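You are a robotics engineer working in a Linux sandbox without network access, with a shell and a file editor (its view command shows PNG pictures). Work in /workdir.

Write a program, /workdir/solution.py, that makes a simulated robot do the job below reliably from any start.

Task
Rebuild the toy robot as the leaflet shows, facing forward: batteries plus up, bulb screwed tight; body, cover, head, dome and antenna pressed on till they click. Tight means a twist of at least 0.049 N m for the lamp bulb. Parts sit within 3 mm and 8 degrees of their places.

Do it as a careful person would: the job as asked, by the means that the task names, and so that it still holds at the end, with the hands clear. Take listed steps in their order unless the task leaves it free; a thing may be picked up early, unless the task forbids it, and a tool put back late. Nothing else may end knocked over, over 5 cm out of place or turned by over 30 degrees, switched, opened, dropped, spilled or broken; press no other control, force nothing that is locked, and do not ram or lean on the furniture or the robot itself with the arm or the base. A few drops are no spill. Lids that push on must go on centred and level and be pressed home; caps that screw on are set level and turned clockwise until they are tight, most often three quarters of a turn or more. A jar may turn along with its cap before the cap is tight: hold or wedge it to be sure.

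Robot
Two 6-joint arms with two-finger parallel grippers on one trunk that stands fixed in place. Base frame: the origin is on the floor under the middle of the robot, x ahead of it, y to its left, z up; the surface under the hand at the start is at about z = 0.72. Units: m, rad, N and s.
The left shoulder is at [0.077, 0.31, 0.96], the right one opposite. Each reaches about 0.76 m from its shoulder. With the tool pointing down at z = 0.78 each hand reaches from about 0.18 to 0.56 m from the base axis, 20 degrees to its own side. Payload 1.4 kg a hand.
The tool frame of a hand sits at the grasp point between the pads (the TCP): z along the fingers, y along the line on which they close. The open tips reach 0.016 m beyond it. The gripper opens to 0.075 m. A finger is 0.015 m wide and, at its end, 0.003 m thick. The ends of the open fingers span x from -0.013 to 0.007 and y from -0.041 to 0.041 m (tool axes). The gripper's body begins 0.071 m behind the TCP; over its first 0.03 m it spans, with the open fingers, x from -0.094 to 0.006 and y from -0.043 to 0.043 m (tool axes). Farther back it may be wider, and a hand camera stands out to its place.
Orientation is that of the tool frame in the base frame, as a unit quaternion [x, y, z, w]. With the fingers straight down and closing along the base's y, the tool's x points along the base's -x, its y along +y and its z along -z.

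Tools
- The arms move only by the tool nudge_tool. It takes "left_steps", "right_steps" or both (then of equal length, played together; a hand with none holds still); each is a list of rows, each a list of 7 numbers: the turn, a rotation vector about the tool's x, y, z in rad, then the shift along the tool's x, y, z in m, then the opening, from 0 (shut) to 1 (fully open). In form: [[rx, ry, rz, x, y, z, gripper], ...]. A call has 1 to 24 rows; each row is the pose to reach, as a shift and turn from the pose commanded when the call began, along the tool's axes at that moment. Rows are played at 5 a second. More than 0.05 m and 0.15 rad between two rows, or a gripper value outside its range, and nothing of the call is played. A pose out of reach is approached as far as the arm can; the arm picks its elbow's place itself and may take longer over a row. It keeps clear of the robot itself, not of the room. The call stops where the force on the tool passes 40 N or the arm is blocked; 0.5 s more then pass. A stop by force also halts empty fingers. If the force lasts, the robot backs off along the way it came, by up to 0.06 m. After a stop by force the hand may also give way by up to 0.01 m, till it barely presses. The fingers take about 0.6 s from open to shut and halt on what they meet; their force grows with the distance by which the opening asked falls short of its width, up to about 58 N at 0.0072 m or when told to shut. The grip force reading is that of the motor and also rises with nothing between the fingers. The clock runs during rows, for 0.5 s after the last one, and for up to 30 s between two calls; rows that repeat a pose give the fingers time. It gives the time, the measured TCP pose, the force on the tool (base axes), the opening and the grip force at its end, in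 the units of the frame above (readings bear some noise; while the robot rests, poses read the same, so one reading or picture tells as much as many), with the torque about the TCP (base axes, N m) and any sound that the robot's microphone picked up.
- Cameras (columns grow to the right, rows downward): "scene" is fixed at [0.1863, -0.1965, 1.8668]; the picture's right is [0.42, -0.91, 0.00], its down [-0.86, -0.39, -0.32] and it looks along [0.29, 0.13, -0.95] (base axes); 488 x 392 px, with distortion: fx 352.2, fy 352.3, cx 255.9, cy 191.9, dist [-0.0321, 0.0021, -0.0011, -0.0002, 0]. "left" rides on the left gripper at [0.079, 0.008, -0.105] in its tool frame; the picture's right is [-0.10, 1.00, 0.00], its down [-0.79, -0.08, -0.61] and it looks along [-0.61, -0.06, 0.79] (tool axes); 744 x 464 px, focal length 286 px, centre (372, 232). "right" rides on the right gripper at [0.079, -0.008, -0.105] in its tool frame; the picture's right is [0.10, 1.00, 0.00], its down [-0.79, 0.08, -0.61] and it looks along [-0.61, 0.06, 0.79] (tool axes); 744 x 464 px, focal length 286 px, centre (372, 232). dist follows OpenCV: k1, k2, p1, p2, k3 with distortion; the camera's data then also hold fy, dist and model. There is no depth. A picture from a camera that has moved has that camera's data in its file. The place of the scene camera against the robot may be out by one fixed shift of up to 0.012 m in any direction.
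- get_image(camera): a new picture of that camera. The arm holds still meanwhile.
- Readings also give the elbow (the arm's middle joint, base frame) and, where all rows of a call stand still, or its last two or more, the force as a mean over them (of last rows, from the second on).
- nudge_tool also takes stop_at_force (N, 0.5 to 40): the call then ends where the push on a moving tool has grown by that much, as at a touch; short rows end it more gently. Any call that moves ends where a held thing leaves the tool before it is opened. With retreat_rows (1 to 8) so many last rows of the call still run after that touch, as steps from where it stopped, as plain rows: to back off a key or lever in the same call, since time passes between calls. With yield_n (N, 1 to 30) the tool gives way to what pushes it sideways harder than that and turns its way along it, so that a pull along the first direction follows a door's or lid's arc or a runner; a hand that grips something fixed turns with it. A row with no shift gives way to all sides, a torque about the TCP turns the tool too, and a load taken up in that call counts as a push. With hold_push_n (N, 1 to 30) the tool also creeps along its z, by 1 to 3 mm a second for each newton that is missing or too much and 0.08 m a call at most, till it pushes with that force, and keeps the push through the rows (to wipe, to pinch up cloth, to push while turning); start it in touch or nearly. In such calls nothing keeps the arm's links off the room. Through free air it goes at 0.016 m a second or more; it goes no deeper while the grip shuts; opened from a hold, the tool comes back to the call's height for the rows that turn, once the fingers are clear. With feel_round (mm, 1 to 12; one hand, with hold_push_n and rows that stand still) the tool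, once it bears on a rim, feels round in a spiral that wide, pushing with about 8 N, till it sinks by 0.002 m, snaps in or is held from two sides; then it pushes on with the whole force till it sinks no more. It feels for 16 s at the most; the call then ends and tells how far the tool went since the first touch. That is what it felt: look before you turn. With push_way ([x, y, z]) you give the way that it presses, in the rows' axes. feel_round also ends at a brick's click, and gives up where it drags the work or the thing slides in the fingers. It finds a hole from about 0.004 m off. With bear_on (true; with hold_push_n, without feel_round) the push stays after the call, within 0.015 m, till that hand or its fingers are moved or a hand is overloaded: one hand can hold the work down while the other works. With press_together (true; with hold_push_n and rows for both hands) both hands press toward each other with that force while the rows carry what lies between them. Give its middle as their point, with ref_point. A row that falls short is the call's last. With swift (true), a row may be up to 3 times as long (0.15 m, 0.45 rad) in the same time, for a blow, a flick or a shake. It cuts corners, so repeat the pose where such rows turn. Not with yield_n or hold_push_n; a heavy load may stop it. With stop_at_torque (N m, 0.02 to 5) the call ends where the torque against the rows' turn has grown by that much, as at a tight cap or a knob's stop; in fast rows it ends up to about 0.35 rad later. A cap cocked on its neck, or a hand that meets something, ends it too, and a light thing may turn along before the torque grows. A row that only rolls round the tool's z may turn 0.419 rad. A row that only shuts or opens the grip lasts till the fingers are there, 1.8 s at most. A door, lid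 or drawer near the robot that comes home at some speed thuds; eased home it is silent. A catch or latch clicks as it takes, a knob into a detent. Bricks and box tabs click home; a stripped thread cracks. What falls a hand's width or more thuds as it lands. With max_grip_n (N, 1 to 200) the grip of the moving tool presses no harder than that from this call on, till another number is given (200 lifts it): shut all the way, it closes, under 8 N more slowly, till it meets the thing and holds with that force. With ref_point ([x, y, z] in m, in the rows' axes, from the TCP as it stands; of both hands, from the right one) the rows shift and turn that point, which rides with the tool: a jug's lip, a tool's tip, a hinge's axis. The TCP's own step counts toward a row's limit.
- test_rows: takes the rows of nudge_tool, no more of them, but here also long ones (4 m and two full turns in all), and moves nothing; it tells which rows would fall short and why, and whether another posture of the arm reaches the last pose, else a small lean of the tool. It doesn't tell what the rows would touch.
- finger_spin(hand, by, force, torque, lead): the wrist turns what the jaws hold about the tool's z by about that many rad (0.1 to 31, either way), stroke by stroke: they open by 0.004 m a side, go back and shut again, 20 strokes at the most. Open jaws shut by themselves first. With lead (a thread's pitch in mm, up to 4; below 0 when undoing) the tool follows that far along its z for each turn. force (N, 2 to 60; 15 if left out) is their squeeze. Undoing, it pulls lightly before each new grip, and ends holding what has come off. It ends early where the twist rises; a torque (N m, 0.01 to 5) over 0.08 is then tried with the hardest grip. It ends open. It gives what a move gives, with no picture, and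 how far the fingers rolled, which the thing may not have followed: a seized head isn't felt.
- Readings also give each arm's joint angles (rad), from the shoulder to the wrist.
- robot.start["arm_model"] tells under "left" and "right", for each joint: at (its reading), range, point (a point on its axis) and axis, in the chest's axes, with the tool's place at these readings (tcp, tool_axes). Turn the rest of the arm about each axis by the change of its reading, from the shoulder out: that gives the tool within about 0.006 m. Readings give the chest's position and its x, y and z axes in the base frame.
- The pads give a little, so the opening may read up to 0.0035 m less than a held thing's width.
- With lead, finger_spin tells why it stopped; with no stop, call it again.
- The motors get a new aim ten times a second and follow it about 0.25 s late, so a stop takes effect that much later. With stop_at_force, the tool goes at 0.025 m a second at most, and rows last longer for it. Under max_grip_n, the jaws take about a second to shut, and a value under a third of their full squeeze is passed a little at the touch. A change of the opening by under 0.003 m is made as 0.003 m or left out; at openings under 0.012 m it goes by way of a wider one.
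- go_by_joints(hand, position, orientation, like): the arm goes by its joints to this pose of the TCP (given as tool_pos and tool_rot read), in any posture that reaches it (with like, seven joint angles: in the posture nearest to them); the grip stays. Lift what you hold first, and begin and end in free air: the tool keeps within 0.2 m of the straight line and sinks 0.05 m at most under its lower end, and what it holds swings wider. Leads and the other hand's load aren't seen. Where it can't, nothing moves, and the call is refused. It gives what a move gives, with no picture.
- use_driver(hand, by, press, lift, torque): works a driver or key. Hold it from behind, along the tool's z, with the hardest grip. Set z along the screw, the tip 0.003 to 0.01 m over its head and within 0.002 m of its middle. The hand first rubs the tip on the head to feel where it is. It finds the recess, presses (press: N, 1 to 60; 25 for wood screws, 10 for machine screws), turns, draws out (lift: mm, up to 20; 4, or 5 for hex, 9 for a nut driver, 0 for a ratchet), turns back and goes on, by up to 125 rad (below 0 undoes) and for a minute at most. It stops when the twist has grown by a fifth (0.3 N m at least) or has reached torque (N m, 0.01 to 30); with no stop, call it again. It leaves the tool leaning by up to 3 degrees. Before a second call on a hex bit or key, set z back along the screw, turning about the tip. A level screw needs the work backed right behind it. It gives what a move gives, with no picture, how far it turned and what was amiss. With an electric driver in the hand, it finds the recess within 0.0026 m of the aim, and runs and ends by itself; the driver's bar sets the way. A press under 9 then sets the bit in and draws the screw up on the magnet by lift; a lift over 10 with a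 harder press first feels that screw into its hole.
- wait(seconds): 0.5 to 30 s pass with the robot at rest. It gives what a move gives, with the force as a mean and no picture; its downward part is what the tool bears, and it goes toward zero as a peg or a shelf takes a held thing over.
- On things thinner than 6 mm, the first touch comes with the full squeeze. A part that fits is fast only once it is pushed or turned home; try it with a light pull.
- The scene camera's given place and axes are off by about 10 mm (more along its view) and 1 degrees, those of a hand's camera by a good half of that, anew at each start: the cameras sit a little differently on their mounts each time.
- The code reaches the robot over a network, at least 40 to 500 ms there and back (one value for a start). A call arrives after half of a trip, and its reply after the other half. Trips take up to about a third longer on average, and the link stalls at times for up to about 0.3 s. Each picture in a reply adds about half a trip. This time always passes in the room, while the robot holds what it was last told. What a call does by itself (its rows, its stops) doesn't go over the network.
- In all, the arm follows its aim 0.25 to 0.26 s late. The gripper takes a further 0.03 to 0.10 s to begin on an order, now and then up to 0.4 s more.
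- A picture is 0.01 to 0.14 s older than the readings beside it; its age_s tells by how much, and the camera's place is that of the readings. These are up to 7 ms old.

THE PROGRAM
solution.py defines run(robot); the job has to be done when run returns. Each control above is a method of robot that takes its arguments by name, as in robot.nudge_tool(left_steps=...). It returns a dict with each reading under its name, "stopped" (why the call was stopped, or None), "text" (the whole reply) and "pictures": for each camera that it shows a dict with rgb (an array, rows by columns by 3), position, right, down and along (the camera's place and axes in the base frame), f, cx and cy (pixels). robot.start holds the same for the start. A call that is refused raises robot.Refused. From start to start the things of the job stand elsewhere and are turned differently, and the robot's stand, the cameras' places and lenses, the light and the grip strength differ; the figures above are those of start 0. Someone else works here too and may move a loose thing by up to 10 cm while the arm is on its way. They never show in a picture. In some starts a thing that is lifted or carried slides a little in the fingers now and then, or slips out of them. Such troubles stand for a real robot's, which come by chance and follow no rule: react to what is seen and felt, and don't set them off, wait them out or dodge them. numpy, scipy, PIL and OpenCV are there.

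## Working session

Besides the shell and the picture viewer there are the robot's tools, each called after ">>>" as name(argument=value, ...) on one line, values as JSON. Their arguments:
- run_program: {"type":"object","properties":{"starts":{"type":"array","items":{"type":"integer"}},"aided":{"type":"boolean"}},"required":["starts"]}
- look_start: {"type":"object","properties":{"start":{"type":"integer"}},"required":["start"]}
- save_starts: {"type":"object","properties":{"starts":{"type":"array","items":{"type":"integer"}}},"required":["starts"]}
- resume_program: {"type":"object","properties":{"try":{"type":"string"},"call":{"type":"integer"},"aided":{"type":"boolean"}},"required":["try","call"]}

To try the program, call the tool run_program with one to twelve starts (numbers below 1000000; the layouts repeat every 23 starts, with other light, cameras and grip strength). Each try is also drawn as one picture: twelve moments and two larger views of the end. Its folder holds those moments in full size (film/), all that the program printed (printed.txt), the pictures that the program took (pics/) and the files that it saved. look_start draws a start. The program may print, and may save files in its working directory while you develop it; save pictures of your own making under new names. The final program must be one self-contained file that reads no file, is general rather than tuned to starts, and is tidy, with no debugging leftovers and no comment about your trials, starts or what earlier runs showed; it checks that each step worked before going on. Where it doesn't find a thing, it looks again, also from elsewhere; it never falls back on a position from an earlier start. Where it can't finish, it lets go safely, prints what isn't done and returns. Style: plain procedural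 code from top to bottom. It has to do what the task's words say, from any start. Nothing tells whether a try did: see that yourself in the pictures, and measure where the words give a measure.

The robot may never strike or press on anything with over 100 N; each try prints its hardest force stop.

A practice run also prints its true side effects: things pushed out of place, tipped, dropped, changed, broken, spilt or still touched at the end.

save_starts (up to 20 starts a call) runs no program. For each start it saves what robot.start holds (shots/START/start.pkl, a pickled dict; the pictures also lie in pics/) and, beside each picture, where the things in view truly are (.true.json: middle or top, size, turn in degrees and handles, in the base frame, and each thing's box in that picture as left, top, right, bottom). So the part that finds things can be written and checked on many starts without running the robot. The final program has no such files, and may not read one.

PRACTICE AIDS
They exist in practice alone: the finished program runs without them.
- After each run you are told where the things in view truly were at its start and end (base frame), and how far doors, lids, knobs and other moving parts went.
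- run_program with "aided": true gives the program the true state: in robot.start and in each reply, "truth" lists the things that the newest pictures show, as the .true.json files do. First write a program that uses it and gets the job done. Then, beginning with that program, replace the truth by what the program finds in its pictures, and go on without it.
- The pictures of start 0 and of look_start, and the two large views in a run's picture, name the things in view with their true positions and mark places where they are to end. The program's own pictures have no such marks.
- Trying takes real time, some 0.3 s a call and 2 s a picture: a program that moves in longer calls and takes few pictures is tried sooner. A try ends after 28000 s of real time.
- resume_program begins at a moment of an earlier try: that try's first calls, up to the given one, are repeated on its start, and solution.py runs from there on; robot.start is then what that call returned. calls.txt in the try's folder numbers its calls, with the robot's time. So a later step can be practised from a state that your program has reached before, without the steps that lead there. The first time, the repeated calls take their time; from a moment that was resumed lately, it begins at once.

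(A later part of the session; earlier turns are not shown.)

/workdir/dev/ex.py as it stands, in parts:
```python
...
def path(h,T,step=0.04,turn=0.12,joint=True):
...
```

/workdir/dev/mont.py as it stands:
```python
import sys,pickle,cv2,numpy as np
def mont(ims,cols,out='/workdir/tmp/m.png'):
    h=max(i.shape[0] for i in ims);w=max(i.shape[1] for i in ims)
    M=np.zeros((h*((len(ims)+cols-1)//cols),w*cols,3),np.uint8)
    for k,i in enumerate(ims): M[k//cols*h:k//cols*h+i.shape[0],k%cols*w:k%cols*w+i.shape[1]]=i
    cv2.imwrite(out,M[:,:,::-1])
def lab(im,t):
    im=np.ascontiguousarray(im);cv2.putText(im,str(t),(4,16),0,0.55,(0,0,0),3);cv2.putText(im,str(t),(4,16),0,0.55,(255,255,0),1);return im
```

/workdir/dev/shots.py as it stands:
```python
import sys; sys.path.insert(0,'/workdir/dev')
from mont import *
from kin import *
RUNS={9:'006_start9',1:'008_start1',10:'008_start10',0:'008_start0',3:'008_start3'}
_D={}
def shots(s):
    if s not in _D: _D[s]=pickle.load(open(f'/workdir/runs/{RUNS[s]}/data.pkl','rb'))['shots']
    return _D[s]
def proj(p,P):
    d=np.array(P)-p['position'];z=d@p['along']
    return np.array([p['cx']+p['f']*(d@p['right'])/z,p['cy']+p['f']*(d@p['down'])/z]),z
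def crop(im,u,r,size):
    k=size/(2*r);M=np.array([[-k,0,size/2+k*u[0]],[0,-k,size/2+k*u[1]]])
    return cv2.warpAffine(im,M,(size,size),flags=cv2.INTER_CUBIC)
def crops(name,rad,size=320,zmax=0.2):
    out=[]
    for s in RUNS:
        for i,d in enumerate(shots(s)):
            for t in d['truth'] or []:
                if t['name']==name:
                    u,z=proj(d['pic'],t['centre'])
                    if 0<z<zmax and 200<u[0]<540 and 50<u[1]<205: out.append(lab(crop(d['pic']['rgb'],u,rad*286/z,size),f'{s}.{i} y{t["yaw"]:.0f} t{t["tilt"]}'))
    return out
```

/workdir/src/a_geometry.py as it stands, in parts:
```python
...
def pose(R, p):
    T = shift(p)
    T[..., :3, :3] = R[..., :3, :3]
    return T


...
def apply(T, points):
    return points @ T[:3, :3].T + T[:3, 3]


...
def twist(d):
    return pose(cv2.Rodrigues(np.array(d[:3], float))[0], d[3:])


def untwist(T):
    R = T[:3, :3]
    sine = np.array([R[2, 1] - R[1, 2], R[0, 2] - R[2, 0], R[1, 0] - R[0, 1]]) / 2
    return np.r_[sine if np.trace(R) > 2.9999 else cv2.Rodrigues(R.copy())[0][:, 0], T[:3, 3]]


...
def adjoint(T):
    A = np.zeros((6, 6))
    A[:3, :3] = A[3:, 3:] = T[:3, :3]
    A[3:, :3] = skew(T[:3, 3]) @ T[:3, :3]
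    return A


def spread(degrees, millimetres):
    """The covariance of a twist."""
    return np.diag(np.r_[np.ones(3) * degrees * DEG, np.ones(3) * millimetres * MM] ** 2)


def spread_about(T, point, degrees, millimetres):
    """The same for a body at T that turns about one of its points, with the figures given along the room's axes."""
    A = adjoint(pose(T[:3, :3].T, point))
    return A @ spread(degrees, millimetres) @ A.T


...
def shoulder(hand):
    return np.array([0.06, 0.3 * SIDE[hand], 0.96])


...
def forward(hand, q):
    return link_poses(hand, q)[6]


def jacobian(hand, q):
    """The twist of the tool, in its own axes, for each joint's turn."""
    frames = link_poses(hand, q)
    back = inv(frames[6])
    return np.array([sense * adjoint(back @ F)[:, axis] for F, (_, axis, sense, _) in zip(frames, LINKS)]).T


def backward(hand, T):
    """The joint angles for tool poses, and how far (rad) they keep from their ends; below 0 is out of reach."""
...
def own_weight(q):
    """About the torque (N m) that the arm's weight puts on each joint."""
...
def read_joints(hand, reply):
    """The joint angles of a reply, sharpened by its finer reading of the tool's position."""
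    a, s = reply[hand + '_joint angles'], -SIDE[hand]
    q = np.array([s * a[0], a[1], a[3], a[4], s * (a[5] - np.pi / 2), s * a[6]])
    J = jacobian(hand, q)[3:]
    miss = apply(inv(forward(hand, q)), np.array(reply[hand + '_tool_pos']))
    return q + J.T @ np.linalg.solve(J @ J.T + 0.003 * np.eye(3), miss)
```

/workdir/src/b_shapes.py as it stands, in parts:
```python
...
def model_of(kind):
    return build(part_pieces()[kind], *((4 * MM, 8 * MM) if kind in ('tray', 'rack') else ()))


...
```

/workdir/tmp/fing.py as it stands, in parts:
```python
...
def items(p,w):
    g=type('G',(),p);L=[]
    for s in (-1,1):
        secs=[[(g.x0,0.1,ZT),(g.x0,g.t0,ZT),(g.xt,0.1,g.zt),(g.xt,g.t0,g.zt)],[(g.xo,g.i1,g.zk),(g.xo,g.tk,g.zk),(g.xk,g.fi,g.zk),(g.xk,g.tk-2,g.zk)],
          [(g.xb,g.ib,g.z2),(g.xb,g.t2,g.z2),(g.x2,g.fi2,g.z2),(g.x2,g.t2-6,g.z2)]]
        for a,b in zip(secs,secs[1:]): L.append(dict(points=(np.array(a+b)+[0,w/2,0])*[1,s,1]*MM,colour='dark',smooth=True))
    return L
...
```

View /workdir/start0/pics/000_scene.png

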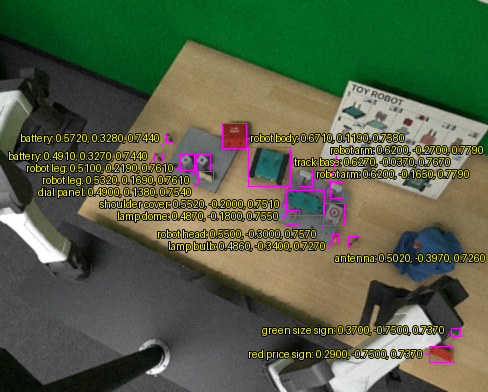

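```bash
cd /workdir; python - <<'E'
import json,glob
ab={'track base':'BASE','robot leg':'leg','robot body':'BODY','robot head':'head','battery':'bat','lamp bulb':'bulb','lamp dome':'dome','antenna':'ant','dial panel':'pan','shoulder cover':'cov'}
for s in range(23):
    f=glob.glob(f'shots/{s}/pics/*scene.true.json')[0]
    d=json.load(open(f))
    if s==0: print(str(d)[:600])
    T=d if isinstance(d,list) else d.get('things',d)
    o=[]
    for t in T:
        if t['name'] in ab:
            c=t.get('centre') or t.get('middle')
            o.append(f"{ab[t['name']]}({c[0]*1e3:.0f},{c[1]*1e3:.0f},{c[2]*1e3-720:.0f};{t['yaw']:.0f}"+(f"/{t['tilt']}" if t['tilt'] else '')+')')
    print(s,' '.join(o))
E
ls tmp shots/1 shots/1/pics
```

```text
{'time_s': 0.0, 'things': [{'name': 'track base', 'centre': [0.627, -0.037, 0.767], 'size': [0.12, 0.116, 0.094], 'yaw': -81.0, 'tilt': 0, 'foot_top_z': [0.72, 0.814], 'box': [248, 147, 290, 186]}, {'name': 'robot leg', 'centre': [0.532, 0.169, 0.761], 'size': [0.026, 0.03, 0.05], 'yaw': -13.0, 'tilt': 0, 'foot_top_z': [0.736, 0.786], 'box': [196, 154, 210, 171]}, {'name': 'robot leg', 'centre': [0.51, 0.219, 0.761], 'size': [0.026, 0.03, 0.05], 'yaw': 64.0, 'tilt': 0, 'foot_top_z': [0.736, 0.786], 'box': [180, 154, 194, 170]}, {'name': 'battery', 'centre': [0.491, 0.327, 0.744], 'size': [0.01
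0 BASE(627,-37,47;-81) leg(532,169,41;-13) leg(510,219,41;64) bat(491,327,24;-100) bat(572,328,24;-39) pan(490,138,34;-90) BODY(671,119,38;119/103) cov(552,-200,31;-90) head(550,-300,37;0) bulb(486,-340,7;-1/90) dome(487,-180,35;-90) ant(502,-397,6;-25/90)
1 BASE(556,-174,47;-77) leg(662,185,13;2/90) leg(536,103,41;175) bat(490,110,28;-90) bat(513,170,24;71) pan(490,-12,34;-90) BODY(586,-25,42;-103/90) cov(552,-350,31;-90) head(691,-497,22;-92/90) bulb(514,-550,7;37/90) dome(368,-298,19;109/137) ant(454,-474,6;-180/90)
2 BASE(535,-78,47;58) leg(552,124,41;-117) leg(547,262,25;-66) bat(490,210,28;-90) bat(490,160,28;-90) pan(490,88,34;-90) BODY(605,45,42;175/90) cov(552,-250,31;-90) head(557,-398,32;96/33) bulb(487,-440,7;-143/90) dome(481,-200,35;-80) ant(466,-399,6;19/90)
3 BASE(625,-73,47;99) leg(598,309,25;58) leg(490,214,41;83) bat(527,232,24;-172) bat(487,142,28;-91) pan(486,70,34;-91) BODY(625,62,42;173/90) cov(552,-250,31;-90) head(578,-417,21;-132) bulb(466,-406,7;38/90) dome(380,-178,19;-8/137) ant(460,-443,6;-139/90)
4 BASE(639,-194,47;95) leg(648,198,25;-58) leg(486,96,41;-121) bat(543,172,24;136) bat(493,149,24;45) pan(472,-19,34;-94) BODY(624,-22,42;70/90) cov(552,-350,31;-90) head(537,-532,21;-92) bulb(484,-528,7;120/90) dome(487,-330,35;-90) ant(447,-405,6;77/90)
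5 BASE(591,-85,47;-83) leg(477,300,25;31) leg(571,273,25;18) bat(491,246,24;167) bat(492,156,28;-90) pan(492,84,34;-90) BODY(607,66,42;149/90) cov(553,-250,31;-90) head(576,-409,29;-15/25) bulb(450,-362,7;-179/90) dome(484,-198,35;3) ant(487,-410,6;102/90)
6 BASE(596,-171,47;-56) leg(506,206,25;140) leg(520,84,41;8) bat(420,182,24;-78) bat(445,58,28;-90) pan(445,-14,34;-90) BODY(504,-22,42;110/90) cov(502,-350,31;-90) head(536,-504,31;-146/18) bulb(430,-512,7;86/90) dome(317,-315,20;56/90) ant(343,-373,6;68/90)
7 BASE(577,-63,47;-40) leg(589,273,25;-48) leg(577,197,41;-89) bat(491,260,24;-76) bat(547,276,24;-85) pan(490,88,34;-90) BODY(640,93,42;-135/90) cov(552,-250,31;-90) head(513,-351,37;171) bulb(485,-402,7;-156/90) dome(370,-155,20;-113/90) ant(451,-360,6;169/90)
8 BASE(487,-72,47;46) leg(575,307,25;40) leg(456,269,25;109) bat(455,212,28;-93) bat(452,162,28;-93) pan(449,90,34;-93) BODY(601,93,42;-95/90) cov(502,-250,31;-90) head(496,-425,21;122) bulb(613,-291,7;131/90) dome(328,-213,19;-51/137) ant(401,-287,6;81/90)
9 BASE(490,-121,47;-60) leg(604,186,41;-65) leg(506,233,15;-173/90) bat(450,151,28;-87) bat(458,224,24;-60) pan(457,29,34;-87) BODY(517,33,42;-75/90) cov(502,-300,31;-90) head(502,-448,32;109/23) bulb(437,-355,22;-90) dome(356,-238,19;-164/137) ant(503,-514,6;71/90)
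10 BASE(517,-91,47;-99) leg(643,233,41;-170) leg(554,159,41;-107) bat(484,265,24;72) bat(528,248,24;-49) pan(490,88,34;-90) BODY(601,49,42;139/90) cov(552,-250,31;-90) head(570,-419,21;135) bulb(487,-305,22;-90) dome(388,-210,19;42/180) ant(456,-433,6;87/90)
11 BASE(595,-21,47;-62) leg(474,344,25;90) leg(537,253,41;-84) bat(571,325,24;-140) bat(481,197,28;-84) pan(488,125,34;-84) BODY(608,125,42;100/90) cov(552,-200,31;-90) head(535,-329,37;87) bulb(450,-246,7;-69/90) dome(469,-175,35;161) ant(466,-374,6;19/90)
12 BASE(535,-17,47;-26) leg(419,222,13;-112/90) leg(502,184,41;-3) bat(512,315,24;-54) bat(542,295,24;-98) pan(620,115,34;-3) BODY(625,292,38;-5/70) cov(552,-200,31;-90) head(557,-376,21;112) bulb(452,-244,7;159/90) dome(479,-146,35;-88) ant(479,-424,6;35/90)
13 BASE(591,-92,47;-87) leg(643,166,41;-88) leg(495,298,13;-65/90) bat(490,210,28;-90) bat(490,160,28;-90) pan(490,88,34;-90) BODY(574,63,42;122/90) cov(552,-250,31;-90) head(524,-369,37;-103) bulb(471,-404,7;-63/90) dome(393,-241,19;146/180) ant(406,-279,6;-68/90)
14 BASE(537,-28,47;161) leg(583,294,41;0) leg(497,203,41;12) bat(445,328,24;134) bat(449,199,28;-83) pan(458,128,34;-83) BODY(553,108,42;93/90) cov(502,-200,31;-90) head(515,-361,21;162) bulb(416,-338,7;-149/90) dome(414,-189,35;-103) ant(420,-414,6;-114/90)
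15 BASE(546,-179,47;141) leg(486,196,25;65) leg(534,54,41;57) bat(490,110,28;-90) bat(547,149,24;-157) pan(490,-12,34;-90) BODY(603,-24,42;-33/90) cov(553,-350,31;-90) head(571,-525,21;-134) bulb(449,-368,7;170/90) dome(379,-297,19;30/137) ant(467,-564,6;20/90)
16 BASE(588,-73,47;-4) leg(705,142,15;-123/90) leg(481,186,41;-174) bat(563,250,24;50) bat(499,263,24;111) pan(490,88,34;-90) BODY(569,85,42;-129/90) cov(552,-250,31;-90) head(573,-410,29;103/21) bulb(490,-397,7;72/90) dome(367,-224,19;91/135) ant(492,-474,6;-122/90)
17 BASE(645,-76,47;163) leg(698,159,13;-170/90) leg(545,146,41;15) bat(520,250,24;154) bat(482,149,28;-95) pan(475,78,34;-95) BODY(625,73,42;9/90) cov(546,-251,31;-92) head(540,-351,37;-2) bulb(482,-446,7;-28/90) dome(459,-196,35;161) ant(454,-407,6;-5/90)
18 BASE(663,-116,47;-94) leg(579,243,13;-171/90) leg(562,98,41;102) bat(556,214,24;-54) bat(502,95,28;-86) pan(507,23,34;-86) BODY(645,26,42;-132/90) cov(552,-300,31;-90) head(574,-479,21;-36) bulb(473,-449,7;42/90) dome(479,-298,35;-129) ant(459,-499,6;174/90)
19 BASE(602,-72,47;-39) leg(623,174,41;-162) leg(576,278,25;-115) bat(490,210,28;-90) bat(490,160,28;-90) pan(490,88,34;-90) BODY(584,82,42;-20/90) cov(552,-250,31;-90) head(566,-413,21;-151) bulb(478,-394,7;3/90) dome(473,-240,35;-30) ant(445,-349,6;158/90)
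20 BASE(609,-73,47;-64) leg(577,284,25;-87) leg(472,290,13;18/90) bat(490,210,28;-90) bat(490,160,28;-90) pan(490,88,34;-90) BODY(667,84,39;-68/76) cov(552,-250,31;-90) head(520,-414,21;-85) dome(470,-74,20;-130/90) ant(447,-332,6;81/90)
21 BASE(551,-28,47;3) leg(566,353,25;-47) leg(571,207,41;178) bat(488,248,28;-96) bat(520,308,24;-105) pan(475,126,34;-96) BODY(539,126,42;-114/90) cov(552,-200,31;-90) head(647,-361,29;36/25) bulb(483,-347,7;32/90) dome(370,-192,19;115/137) ant(668,-275,6;94/90)
22 BASE(599,-82,47;159) leg(546,125,41;-33) leg(575,276,25;102) bat(499,203,28;-94) bat(521,249,24;116) pan(490,81,34;-94) BODY(643,73,42;66/90) cov(552,-250,31;-90) head(516,-376,37;15) dome(412,-94,19;-129/90) ant(543,-469,6;-71/90)
shots/1:
pics
start.pkl

shots/1/pics:
000_left.json
000_left.png
000_left.true.json
000_right.json
000_right.png
000_right.true.json
000_scene.json
000_scene.png
000_scene.true.json

tmp:
a.png
all.txt
b.png
cal.pkl
cal.py
fing.py
k.py
m.png
t.py
t2.py
t3.py
```

```bash
cd /workdir; export OMP_NUM_THREADS=1; python - <<'E'
import sys; sys.path.insert(0,'dev')
from shots import *
for s in RUNS: print(s,[(i,d['cam'][0],d['tag']) for i,d in enumerate(shots(s))])
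ims=crops('robot body',0.07,300,0.26)
print(len(ims))
mont(ims[:20],5)
E
```

```text
9 [(0, 'r', 'leaflet'), (1, 'r', 'leaflet'), (2, 'r', 'leaflet'), (3, 'r', 'leaflet'), (4, 'r', 'leaflet'), (5, 'r', 'leaflet'), (6, 'r', 'head'), (7, 'r', 'head'), (8, 'r', 'head'), (9, 'r', 'ant'), (10, 'r', 'bulb'), (11, 'r', 'bulb'), (12, 'r', 'bulb'), (13, 'r', 'arm'), (14, 'r', 'arm'), (15, 'r', 'arm'), (16, 'r', 'cover'), (17, 'r', 'cover'), (18, 'r', 'cover'), (19, 'r', 'dome'), (20, 'r', 'dome'), (21, 'r', 'dome'), (22, 'r', 'base'), (23, 'r', 'base'), (24, 'r', 'base'), (25, 'l', 'leg'), (26, 'l', 'leg'), (27, 'l', 'leg'), (28, 'l', 'leg2'), (29, 'l', 'leg2'), (30, 'l', 'leg2'), (31, 'l', 'batt'), (32, 'l', 'batt'), (33, 'l', 'batt'), (34, 'l', 'body'), (35, 'l', 'body'), (36, 'l', 'body'), (37, 'l', 'panel'), (38, 'l', 'panel'), (39, 'l', 'panel')]
1 [(0, 'r', 'track base'), (1, 'r', 'track base'), (2, 'r', 'track base'), (3, 'r', 'track base'), (4, 'r', 'shoulder cover'), (5, 'r', 'shoulder cover'), (6, 'r', 'shoulder cover'), (7, 'r', 'robot arm'), (8, 'r', 'robot arm'), (9, 'r', 'robot arm'), (10, 'r', 'lamp bulb'), (11, 'r', 'lamp bulb'), (12, 'r', 'lamp bulb'), (13, 'r', 'lamp dome'), (14, 'r', 'lamp dome'), (15, 'r', 'lamp dome'), (16, 'r', 'antenna'), (17, 'r', 'antenna'), (18, 'r', 'antenna'), (19, 'l', 'robot body'), (20, 'l', 'robot body'), (21, 'l', 'robot body'), (22, 'l', 'robot leg'), (23, 'l', 'robot leg'), (24, 'l', 'robot leg'), (25, 'l', 'battery'), (26, 'l', 'battery'), (27, 'l', 'battery'), (28, 'l', 'dial panel'), (29, 'l', 'dial panel'), (30, 'l', 'dial panel'), (31, 'l', 'fingers'), (32, 'l', 'fingers'), (33, 'l', 'fingers'), (34, 'l', 'fingers'), (35, 'l', 'other'), (36, 'l', 'other'), (37, 'l', 'other'), (38, 'l', 'other'), (39, 'r', 'fingers'), (40,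 'r', 'fingers'), (41, 'r', 'fingers'), (42, 'r', 'fingers')]
10 [(0, 'r', 'track base'), (1, 'r', 'track base'), (2, 'r', 'track base'), (3, 'r', 'track base'), (4, 'r', 'shoulder cover'), (5, 'r', 'shoulder cover'), (6, 'r', 'shoulder cover'), (7, 'r', 'robot arm'), (8, 'r', 'robot arm'), (9, 'r', 'robot arm'), (10, 'r', 'robot head'), (11, 'r', 'robot head'), (12, 'r', 'robot head'), (13, 'r', 'lamp bulb'), (14, 'r', 'lamp bulb'), (15, 'r', 'lamp bulb'), (16, 'r', 'lamp dome'), (17, 'r', 'lamp dome'), (18, 'r', 'lamp dome'), (19, 'r', 'antenna'), (20, 'r', 'antenna'), (21, 'r', 'antenna'), (22, 'l', 'robot body'), (23, 'l', 'robot body'), (24, 'l', 'robot body'), (25, 'l', 'robot leg'), (26, 'l', 'robot leg'), (27, 'l', 'robot leg'), (28, 'l', 'battery'), (29, 'l', 'battery'), (30, 'l', 'battery'), (31, 'l', 'dial panel'), (32, 'l', 'dial panel'), (33, 'l', 'dial panel'), (34, 'l', 'track base'), (35, 'l', 'track base'), (36, 'l', 'track base'), (37, 'l', 'track base'), (38, 'l', 'fingers'), (39, 'l', 'fingers'), (40, 'l', 'fingers'), (41, 'l', 'fingers'), (42, 'l', 'other'), (43, 'l', 'other'), (44, 'l', 'other'), (45, 'l', 'other'), (46, 'r', 'fingers'), (47, 'r', 'fingers'), (48, 'r', 'fingers'), (49, 'r', 'fingers')]
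0 [(0, 'r', 'track base'), (1, 'r', 'track base'), (2, 'r', 'track base'), (3, 'r', 'shoulder cover'), (4, 'r', 'shoulder cover'), (5, 'r', 'shoulder cover'), (6, 'r', 'robot arm'), (7, 'r', 'robot arm'), (8, 'r', 'robot arm'), (9, 'r', 'robot head'), (10, 'r', 'robot head'), (11, 'r', 'robot head'), (12, 'r', 'lamp bulb'), (13, 'r', 'lamp bulb'), (14, 'r', 'lamp bulb'), (15, 'r', 'lamp dome'), (16, 'r', 'lamp dome'), (17, 'r', 'lamp dome'), (18, 'r', 'antenna'), (19, 'r', 'antenna'), (20, 'r', 'antenna'), (21, 'l', 'robot body'), (22, 'l', 'robot body'), (23, 'l', 'robot body'), (24, 'l', 'robot leg'), (25, 'l', 'robot leg'), (26, 'l', 'robot leg'), (27, 'l', 'battery'), (28, 'l', 'battery'), (29, 'l', 'battery'), (30, 'l', 'dial panel'), (31, 'l', 'dial panel'), (32, 'l', 'dial panel'), (33, 'l', 'track base'), (34, 'l', 'track base'), (35, 'l', 'fingers'), (36, 'l', 'fingers'), (37, 'l', 'fingers'), (38, 'l', 'fingers'), (39, 'l', 'other'), (40, 'l', 'other'), (41, 'l', 'other'), (42, 'l', 'other'), (43, 'r', 'fingers'), (44, 'r', 'fingers'), (45, 'r', 'fingers'), (46, 'r', 'fingers')]
3 [(0, 'r', 'track base'), (1, 'r', 'track base'), (2, 'r', 'track base'), (3, 'r', 'track base'), (4, 'r', 'shoulder cover'), (5, 'r', 'shoulder cover'), (6, 'r', 'shoulder cover'), (7, 'r', 'robot arm'), (8, 'r', 'robot arm'), (9, 'r', 'robot arm'), (10, 'r', 'robot head'), (11, 'r', 'robot head'), (12, 'r', 'robot head'), (13, 'r', 'lamp bulb'), (14, 'r', 'lamp bulb'), (15, 'r', 'lamp bulb'), (16, 'r', 'lamp dome'), (17, 'r', 'lamp dome'), (18, 'r', 'lamp dome'), (19, 'r', 'antenna'), (20, 'r', 'antenna'), (21, 'r', 'antenna'), (22, 'l', 'robot body'), (23, 'l', 'robot body'), (24, 'l', 'robot body'), (25, 'l', 'robot leg'), (26, 'l', 'robot leg'), (27, 'l', 'robot leg'), (28, 'l', 'battery'),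 (29, 'l', 'battery'), (30, 'l', 'battery'), (31, 'l', 'dial panel'), (32, 'l', 'dial panel'), (33, 'l', 'dial panel'), (34, 'l', 'fingers'), (35, 'l', 'fingers'), (36, 'l', 'fingers'), (37, 'l', 'fingers'), (38, 'l', 'other'), (39, 'l', 'other'), (40, 'l', 'other'), (41, 'l', 'other'), (42, 'r', 'fingers'), (43, 'r', 'fingers'), (44, 'r', 'fingers'), (45, 'r', 'fingers')]
19
```

View /workdir/tmp/m.png

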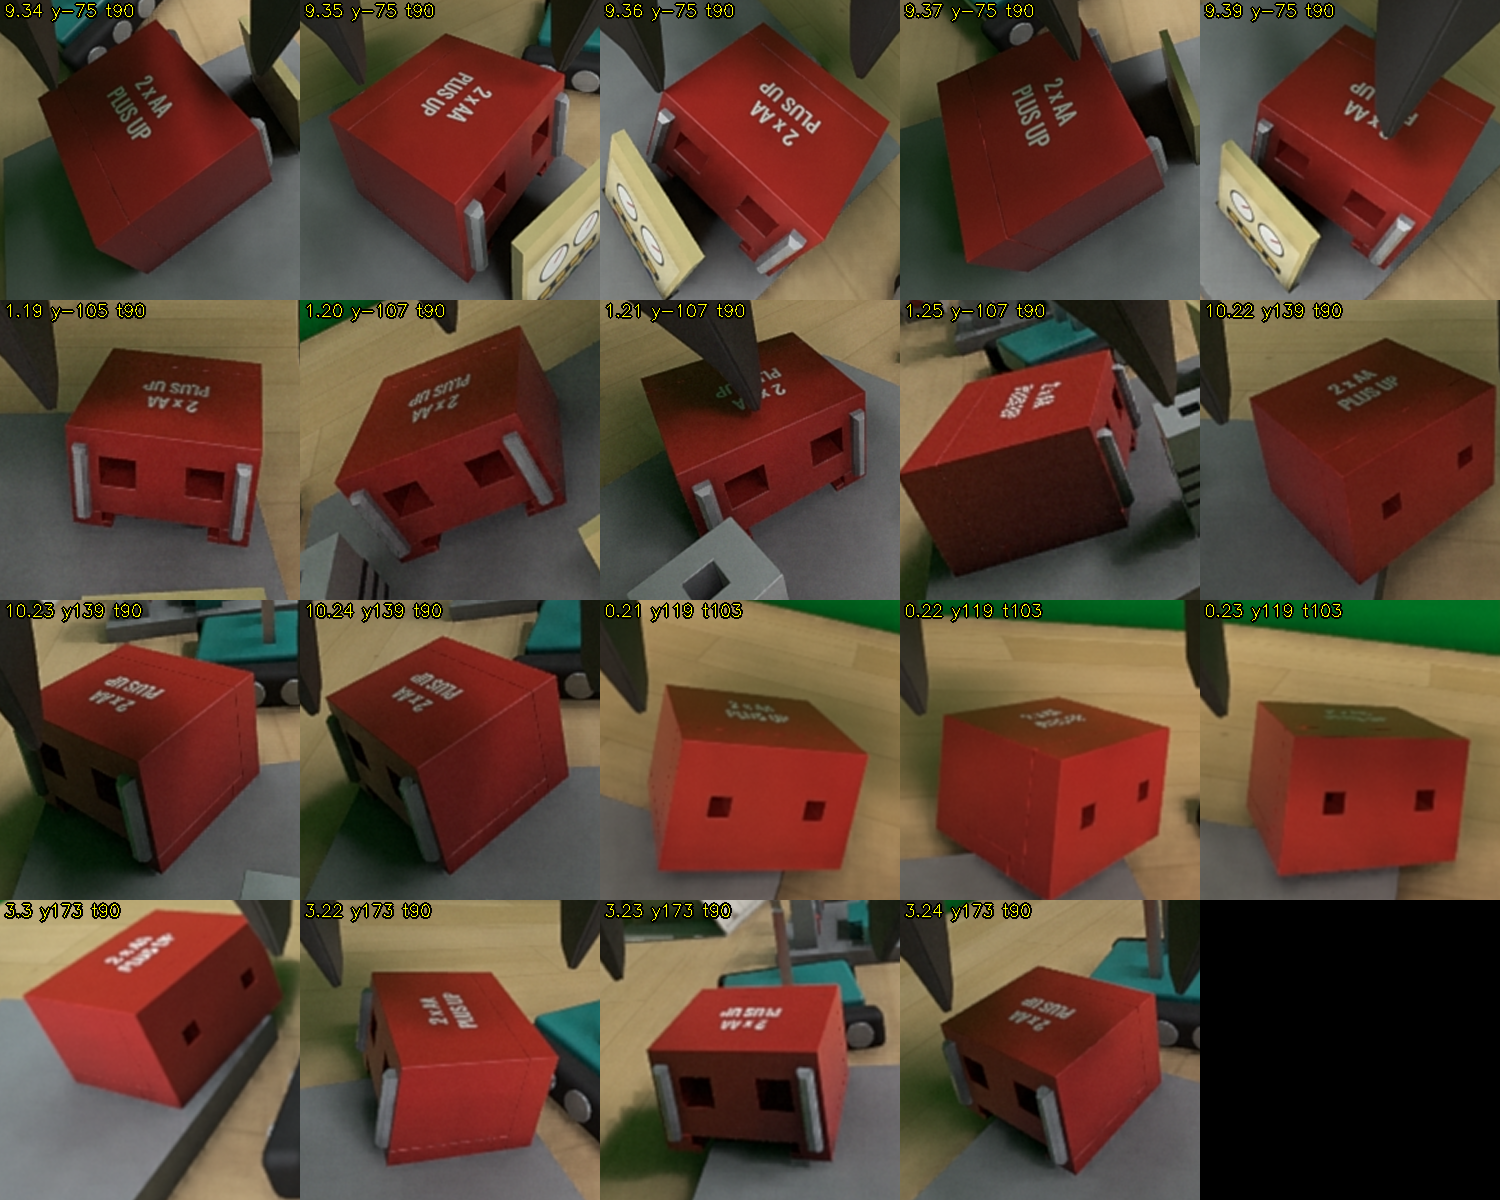

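```bash
cd /workdir; cat > src/d_world.py <<'E'


# ---------------------------------------------------------------- One Kalman filter for the things and the arms' errors

PARTS = ['base', 'leg 1', 'leg 2', 'body', 'battery 1', 'battery 2', 'panel', 'cover', 'arm 1', 'arm 2', 'head', 'bulb', 'dome', 'antenna']
FOAMS = ['rack', 'tray']
BLOCKS = ['stand'] + [f'{hand} {what}' for hand in SIDE for what in ('shoulder', 'camera', 'offset', 'sag', 'drift')] + FOAMS + PARTS
SPAN = {name: slice(6 * i, 6 * i + 6) for i, name in enumerate(BLOCKS)}
SIZE = 6 * len(BLOCKS)
DRIFT = np.array([1.2, 1.2, 1.5, 3, 3, 3]) * 1e-3

now = {}     # the robot, its last reply and the filter's covariance
arms = {}    # for each hand: its joints as read and as aimed, its jaws, its camera's colour gains
frames = {}  # for each thing, camera and shoulder: what it is on, and its pose there
errors = {}  # for each hand: its joints' offsets, their sag under the arm's weight, and the rest, which drifts


def kind_of(name):
    return name.split()[0]


def shape(name):
    return model_of(kind_of(name))


def known():
    return [name for name in FOAMS + PARTS if name in frames]


def riding(parent):
    """The things that a hand or a thing carries."""
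    return [name for name in known() if frames[name]['on'] == parent]


def enter(name, parent, T, covariance):
    frames[name] = dict(on=parent, pose=T, misses=0)
    now['P'][SPAN[name]] = now['P'][:, SPAN[name]] = 0
    loosen(name, covariance)


def loosen(name, covariance):
    now['P'][SPAN[name], SPAN[name]] += covariance


def begin(robot):
    now.update(robot=robot, reply=robot.start, P=np.zeros((SIZE, SIZE)))
    frames.clear()
    enter('stand', 'room', np.eye(4), spread_about(np.eye(4), [0, 0, 0.9], [0.5, 0.8, 0.3], [6, 4, 4]))
    for hand in SIDE:
        q, picture = read_joints(hand, robot.start), robot.start['pictures'][hand]
        arms[hand] = dict(q=q, aim=q, opening=75 * MM, width=75 * MM, gain=np.ones(3), bias=np.zeros(6))
        axes, _, more = np.linalg.svd(np.array([picture['right'], picture['down'], picture['along']]).T)
        enter(hand + ' shoulder', 'stand', np.eye(4), spread_about(np.eye(4), shoulder(hand), 0.3, 2))
        enter(hand + ' camera', hand, inv(forward(hand, q)) @ pose(axes @ more, picture['position']), spread(0.6, 5))
        for what, sigma in dict(offset=np.array([1, 1, 1, 3, 3, 3]) * DEG, sag=np.array([0, 2, 2, 5, 5, 5]) * 1e-3, drift=DRIFT).items():
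            errors[f'{hand} {what}'] = np.zeros(6)
            loosen(f'{hand} {what}', np.diag(sigma ** 2))


def take_in(reply):
    """Notes a reply's readings. The farther an arm has gone, the less is left of what was known of its drift."""
    now['reply'] = reply
    for hand, arm in arms.items():
        q, drift = read_joints(hand, reply), hand + ' drift'
        kept = np.exp(-np.linalg.norm(q - arm['q']) / 0.3)
        errors[drift] *= kept
        now['P'][SPAN[drift]] *= kept
        now['P'][:, SPAN[drift]] *= kept
        loosen(drift, np.diag((1 - kept ** 2) * DRIFT ** 2))
        arm.update(q=q, width=reply[hand + '_gripper_width'])


def joint_error(hand, q):
    return errors[hand + ' offset'] + errors[hand + ' sag'] * own_weight(q) + errors[hand + ' drift']


def step_up(name):
    """What a hand, camera or thing is on, and its pose there."""
    if name in SIDE:
        return name + ' shoulder', forward(name, arms[name]['q'] + joint_error(name, arms[name]['q']))
    return frames[name]['on'], frames[name]['pose']


def where(name):
    if name == 'room':
        return np.eye(4)
    parent, T = step_up(name)
    return where(parent) @ T


def middle_of(name):
    return apply(where(name), shape(name)['middle'])


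def sway(name):
    """The twist of a hand, camera or thing, in its own axes, for each number in the filter."""
    J = np.zeros((6, SIZE))
    if name == 'room':
        return J
    if name in SIDE:
        q = arms[name]['q']
        J[:, SPAN[name + ' offset']] = J[:, SPAN[name + ' drift']] = jacobian(name, q + joint_error(name, q))
        J[:, SPAN[name + ' sag']] = J[:, SPAN[name + ' offset']] * own_weight(q)
    else:
        J[:, SPAN[name]] = np.eye(6)
    parent, T = step_up(name)
    return J + adjoint(inv(T)) @ sway(parent)


def relative(frame, name):
    """The pose of a thing in a frame, and its sway there."""
    T = inv(where(frame)) @ where(name)
    return T, sway(name) - adjoint(inv(T)) @ sway(frame)


def learn(J, information, pull):
    PJ = now['P'] @ J.T
    gain = PJ @ np.linalg.inv(np.eye(len(J)) + information @ J @ PJ)
    P = now['P'] - gain @ information @ PJ.T
    now['P'], change = (P + P.T) / 2, gain @ pull
    for name, frame in frames.items():
        frame['pose'] = frame['pose'] @ twist(change[SPAN[name]])
    for name in errors:
        errors[name] += change[SPAN[name]]


def assume(frame, name, wanted, point, degrees, millimetres):
    """Tells the filter that a thing has this pose in a frame, within so much about and along the frame's axes at one of its points."""
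    T, J = relative(frame, name)
    A = adjoint(inv(pose(wanted[:3, :3].T, point)))
    firm = np.linalg.inv(spread(degrees, millimetres))
    learn(A @ J, firm, firm @ A @ untwist(inv(T) @ wanted))


def move_onto(parent, name):
    """From now on the thing goes with this parent."""
    T, J = relative(parent, name)
    F = np.eye(SIZE)
    F[SPAN[name]] = J
    now['P'] = F @ now['P'] @ F.T
    frames[name].update(on=parent, pose=T)


def disturb(name, degrees, millimetres):
    """The thing may have moved by so much about and along the room's axes."""
    loosen(name, spread_about(where(name), shape(name)['middle'], degrees, millimetres))


def relabel(name, S):
    """Turns the thing's own frame."""
    F = np.eye(SIZE)
    F[SPAN[name], SPAN[name]] = adjoint(inv(S))
    now['P'] = F @ now['P'] @ F.T
    frames[name]['pose'] = frames[name]['pose'] @ S


def joints_for(hand, T):
    """The joint readings at which the tool truly has these poses, and their margins."""
    q, margin = backward(hand, inv(where(hand + ' shoulder')) @ T)
    q = q - joint_error(hand, q)
    return q, np.minimum(margin + 0.06, np.minimum(q - LOWEST, HIGHEST - q).min(-1)) - 0.06 * (margin < -0.06)
E
cat > dev/run_survey.py <<'E'
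E
export OMP_NUM_THREADS=1; python - <<'E'
import pickle,numpy as np
np.set_printoptions(precision=3,suppress=True,linewidth=170)
for s in range(0,23,2):
    d=pickle.load(open(f'shots/{s}/start.pkl','rb'))
    print(s,d['left_tool_pos'],d['right_tool_pos'],d['chest position'],d['left_gripper_width'])
print(d.keys()); print({k:v for k,v in d['pictures']['left'].items() if k!='rgb'}); print(d['text'][:1500])
E
```

```text
0 [0.344, 0.4989, 0.9479] [0.2477, -0.4768, 1.009] [0.0, -0.0, 0.9599] 0.075
2 [0.2901, 0.4222, 1.0086] [0.3654, -0.2353, 0.9474] [0.0001, -0.0, 0.96] 0.075
4 [0.3898, 0.4251, 0.946] [0.3303, -0.344, 0.9476] [0.0001, -0.0, 0.96] 0.0749
6 [0.3911, 0.4163, 0.9425] [0.3028, -0.2521, 0.9737] [0.0001, -0.0001, 0.96] 0.0751
8 [0.2932, 0.4165, 1.0062] [0.363, -0.2492, 0.9473] [0.0, -0.0, 0.9599] 0.075
10 [0.3615, 0.4692, 0.9501] [0.3228, -0.2249, 0.9786] [-0.0, 0.0001, 0.9599] 0.0749
12 [0.3592, 0.1659, 0.9485] [0.2518, -0.4773, 0.9711] [0.0, 0.0, 0.9603] 0.0749
14 [0.2788, 0.4423, 1.0091] [0.3662, -0.2496, 0.9475] [-0.0001, -0.0001, 0.96] 0.075
16 [0.3622, 0.4726, 0.9503] [0.3433, -0.2631, 0.9692] [0.0001, 0.0001, 0.96] 0.0749
18 [0.3707, 0.4514, 0.9503] [0.343, -0.3063, 0.9467] [0.0002, -0.0, 0.96] 0.0751
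20 [0.36, 0.4757, 0.9496] [0.2285, -0.4908, 1.0184] [0.0002, -0.0, 0.9598] 0.0749
22 [0.3589, 0.4716, 0.9498] [0.3062, -0.2479, 0.9469] [-0.0002, 0.0002, 0.9601] 0.075
dict_keys(['stopped', 'text', 't', 'left_tool_pos', 'left_tool_rot', 'left_ft_force', 'left_wrist_torque', 'left_gripper_width', 'left_finger_force', 'left_joint angles', 'left_elbow', 'right_tool_pos', 'right_tool_rot', 'right_ft_force', 'right_wrist_torque', 'right_gripper_width', 'right_finger_force', 'right_joint angles', 'right_elbow', 'chest position', 'chest axes', 'pictures', 'arm_model'])
{'position': array([0.279, 0.475, 1.054]), 'right': array([0.084, 0.996, 0.017]), 'down': array([ 0.785, -0.076,  0.615]), 'along': array([ 0.614, -0.038, -0.789]), 'f': 286.3, 'cx': 372.0, 'cy': 232.0, 'age_s': 0.042}
t: 0.0
left_tool_pos: [0.3589, 0.4716, 0.9498]
left_tool_rot: [-0.007, 1.0, 0.009, 0.003]
left_ft_force: [0.0, 0.3, -0.6]
left_wrist_torque: [0.01, -0.04, -0.02]
left_gripper_width: 0.075
left_finger_force: 0.1
left_joint angles: [-0.461, 0.424, 0.0, 1.428, 1.278, 1.583, -0.447]
left_elbow: [0.175, 0.3569, 1.2011]
right_tool_pos: [0.3062, -0.2479, 0.9469]
right_tool_rot: [-0.002, 1.0, 0.004, 0.0]
right_ft_force: [-0.4, 0.6, -0.1]
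right_wrist_torque: [0.04, 0.01, -0.02]
right_gripper_width: 0.075
right_finger_force: 0.0
right_joint angles: [0.173, 0.094, 0.0, 1.859, 1.189, 1.562, 0.169]
right_elbow: [0.104, -0.292, 1.2229]
chest position: [-0.0002, 0.0002, 0.9601]
chest axes: [[1.0, 0.0, 0.0], [0.0, 1.0, 0.0], [0.0, 0.0, 1.0]]
```

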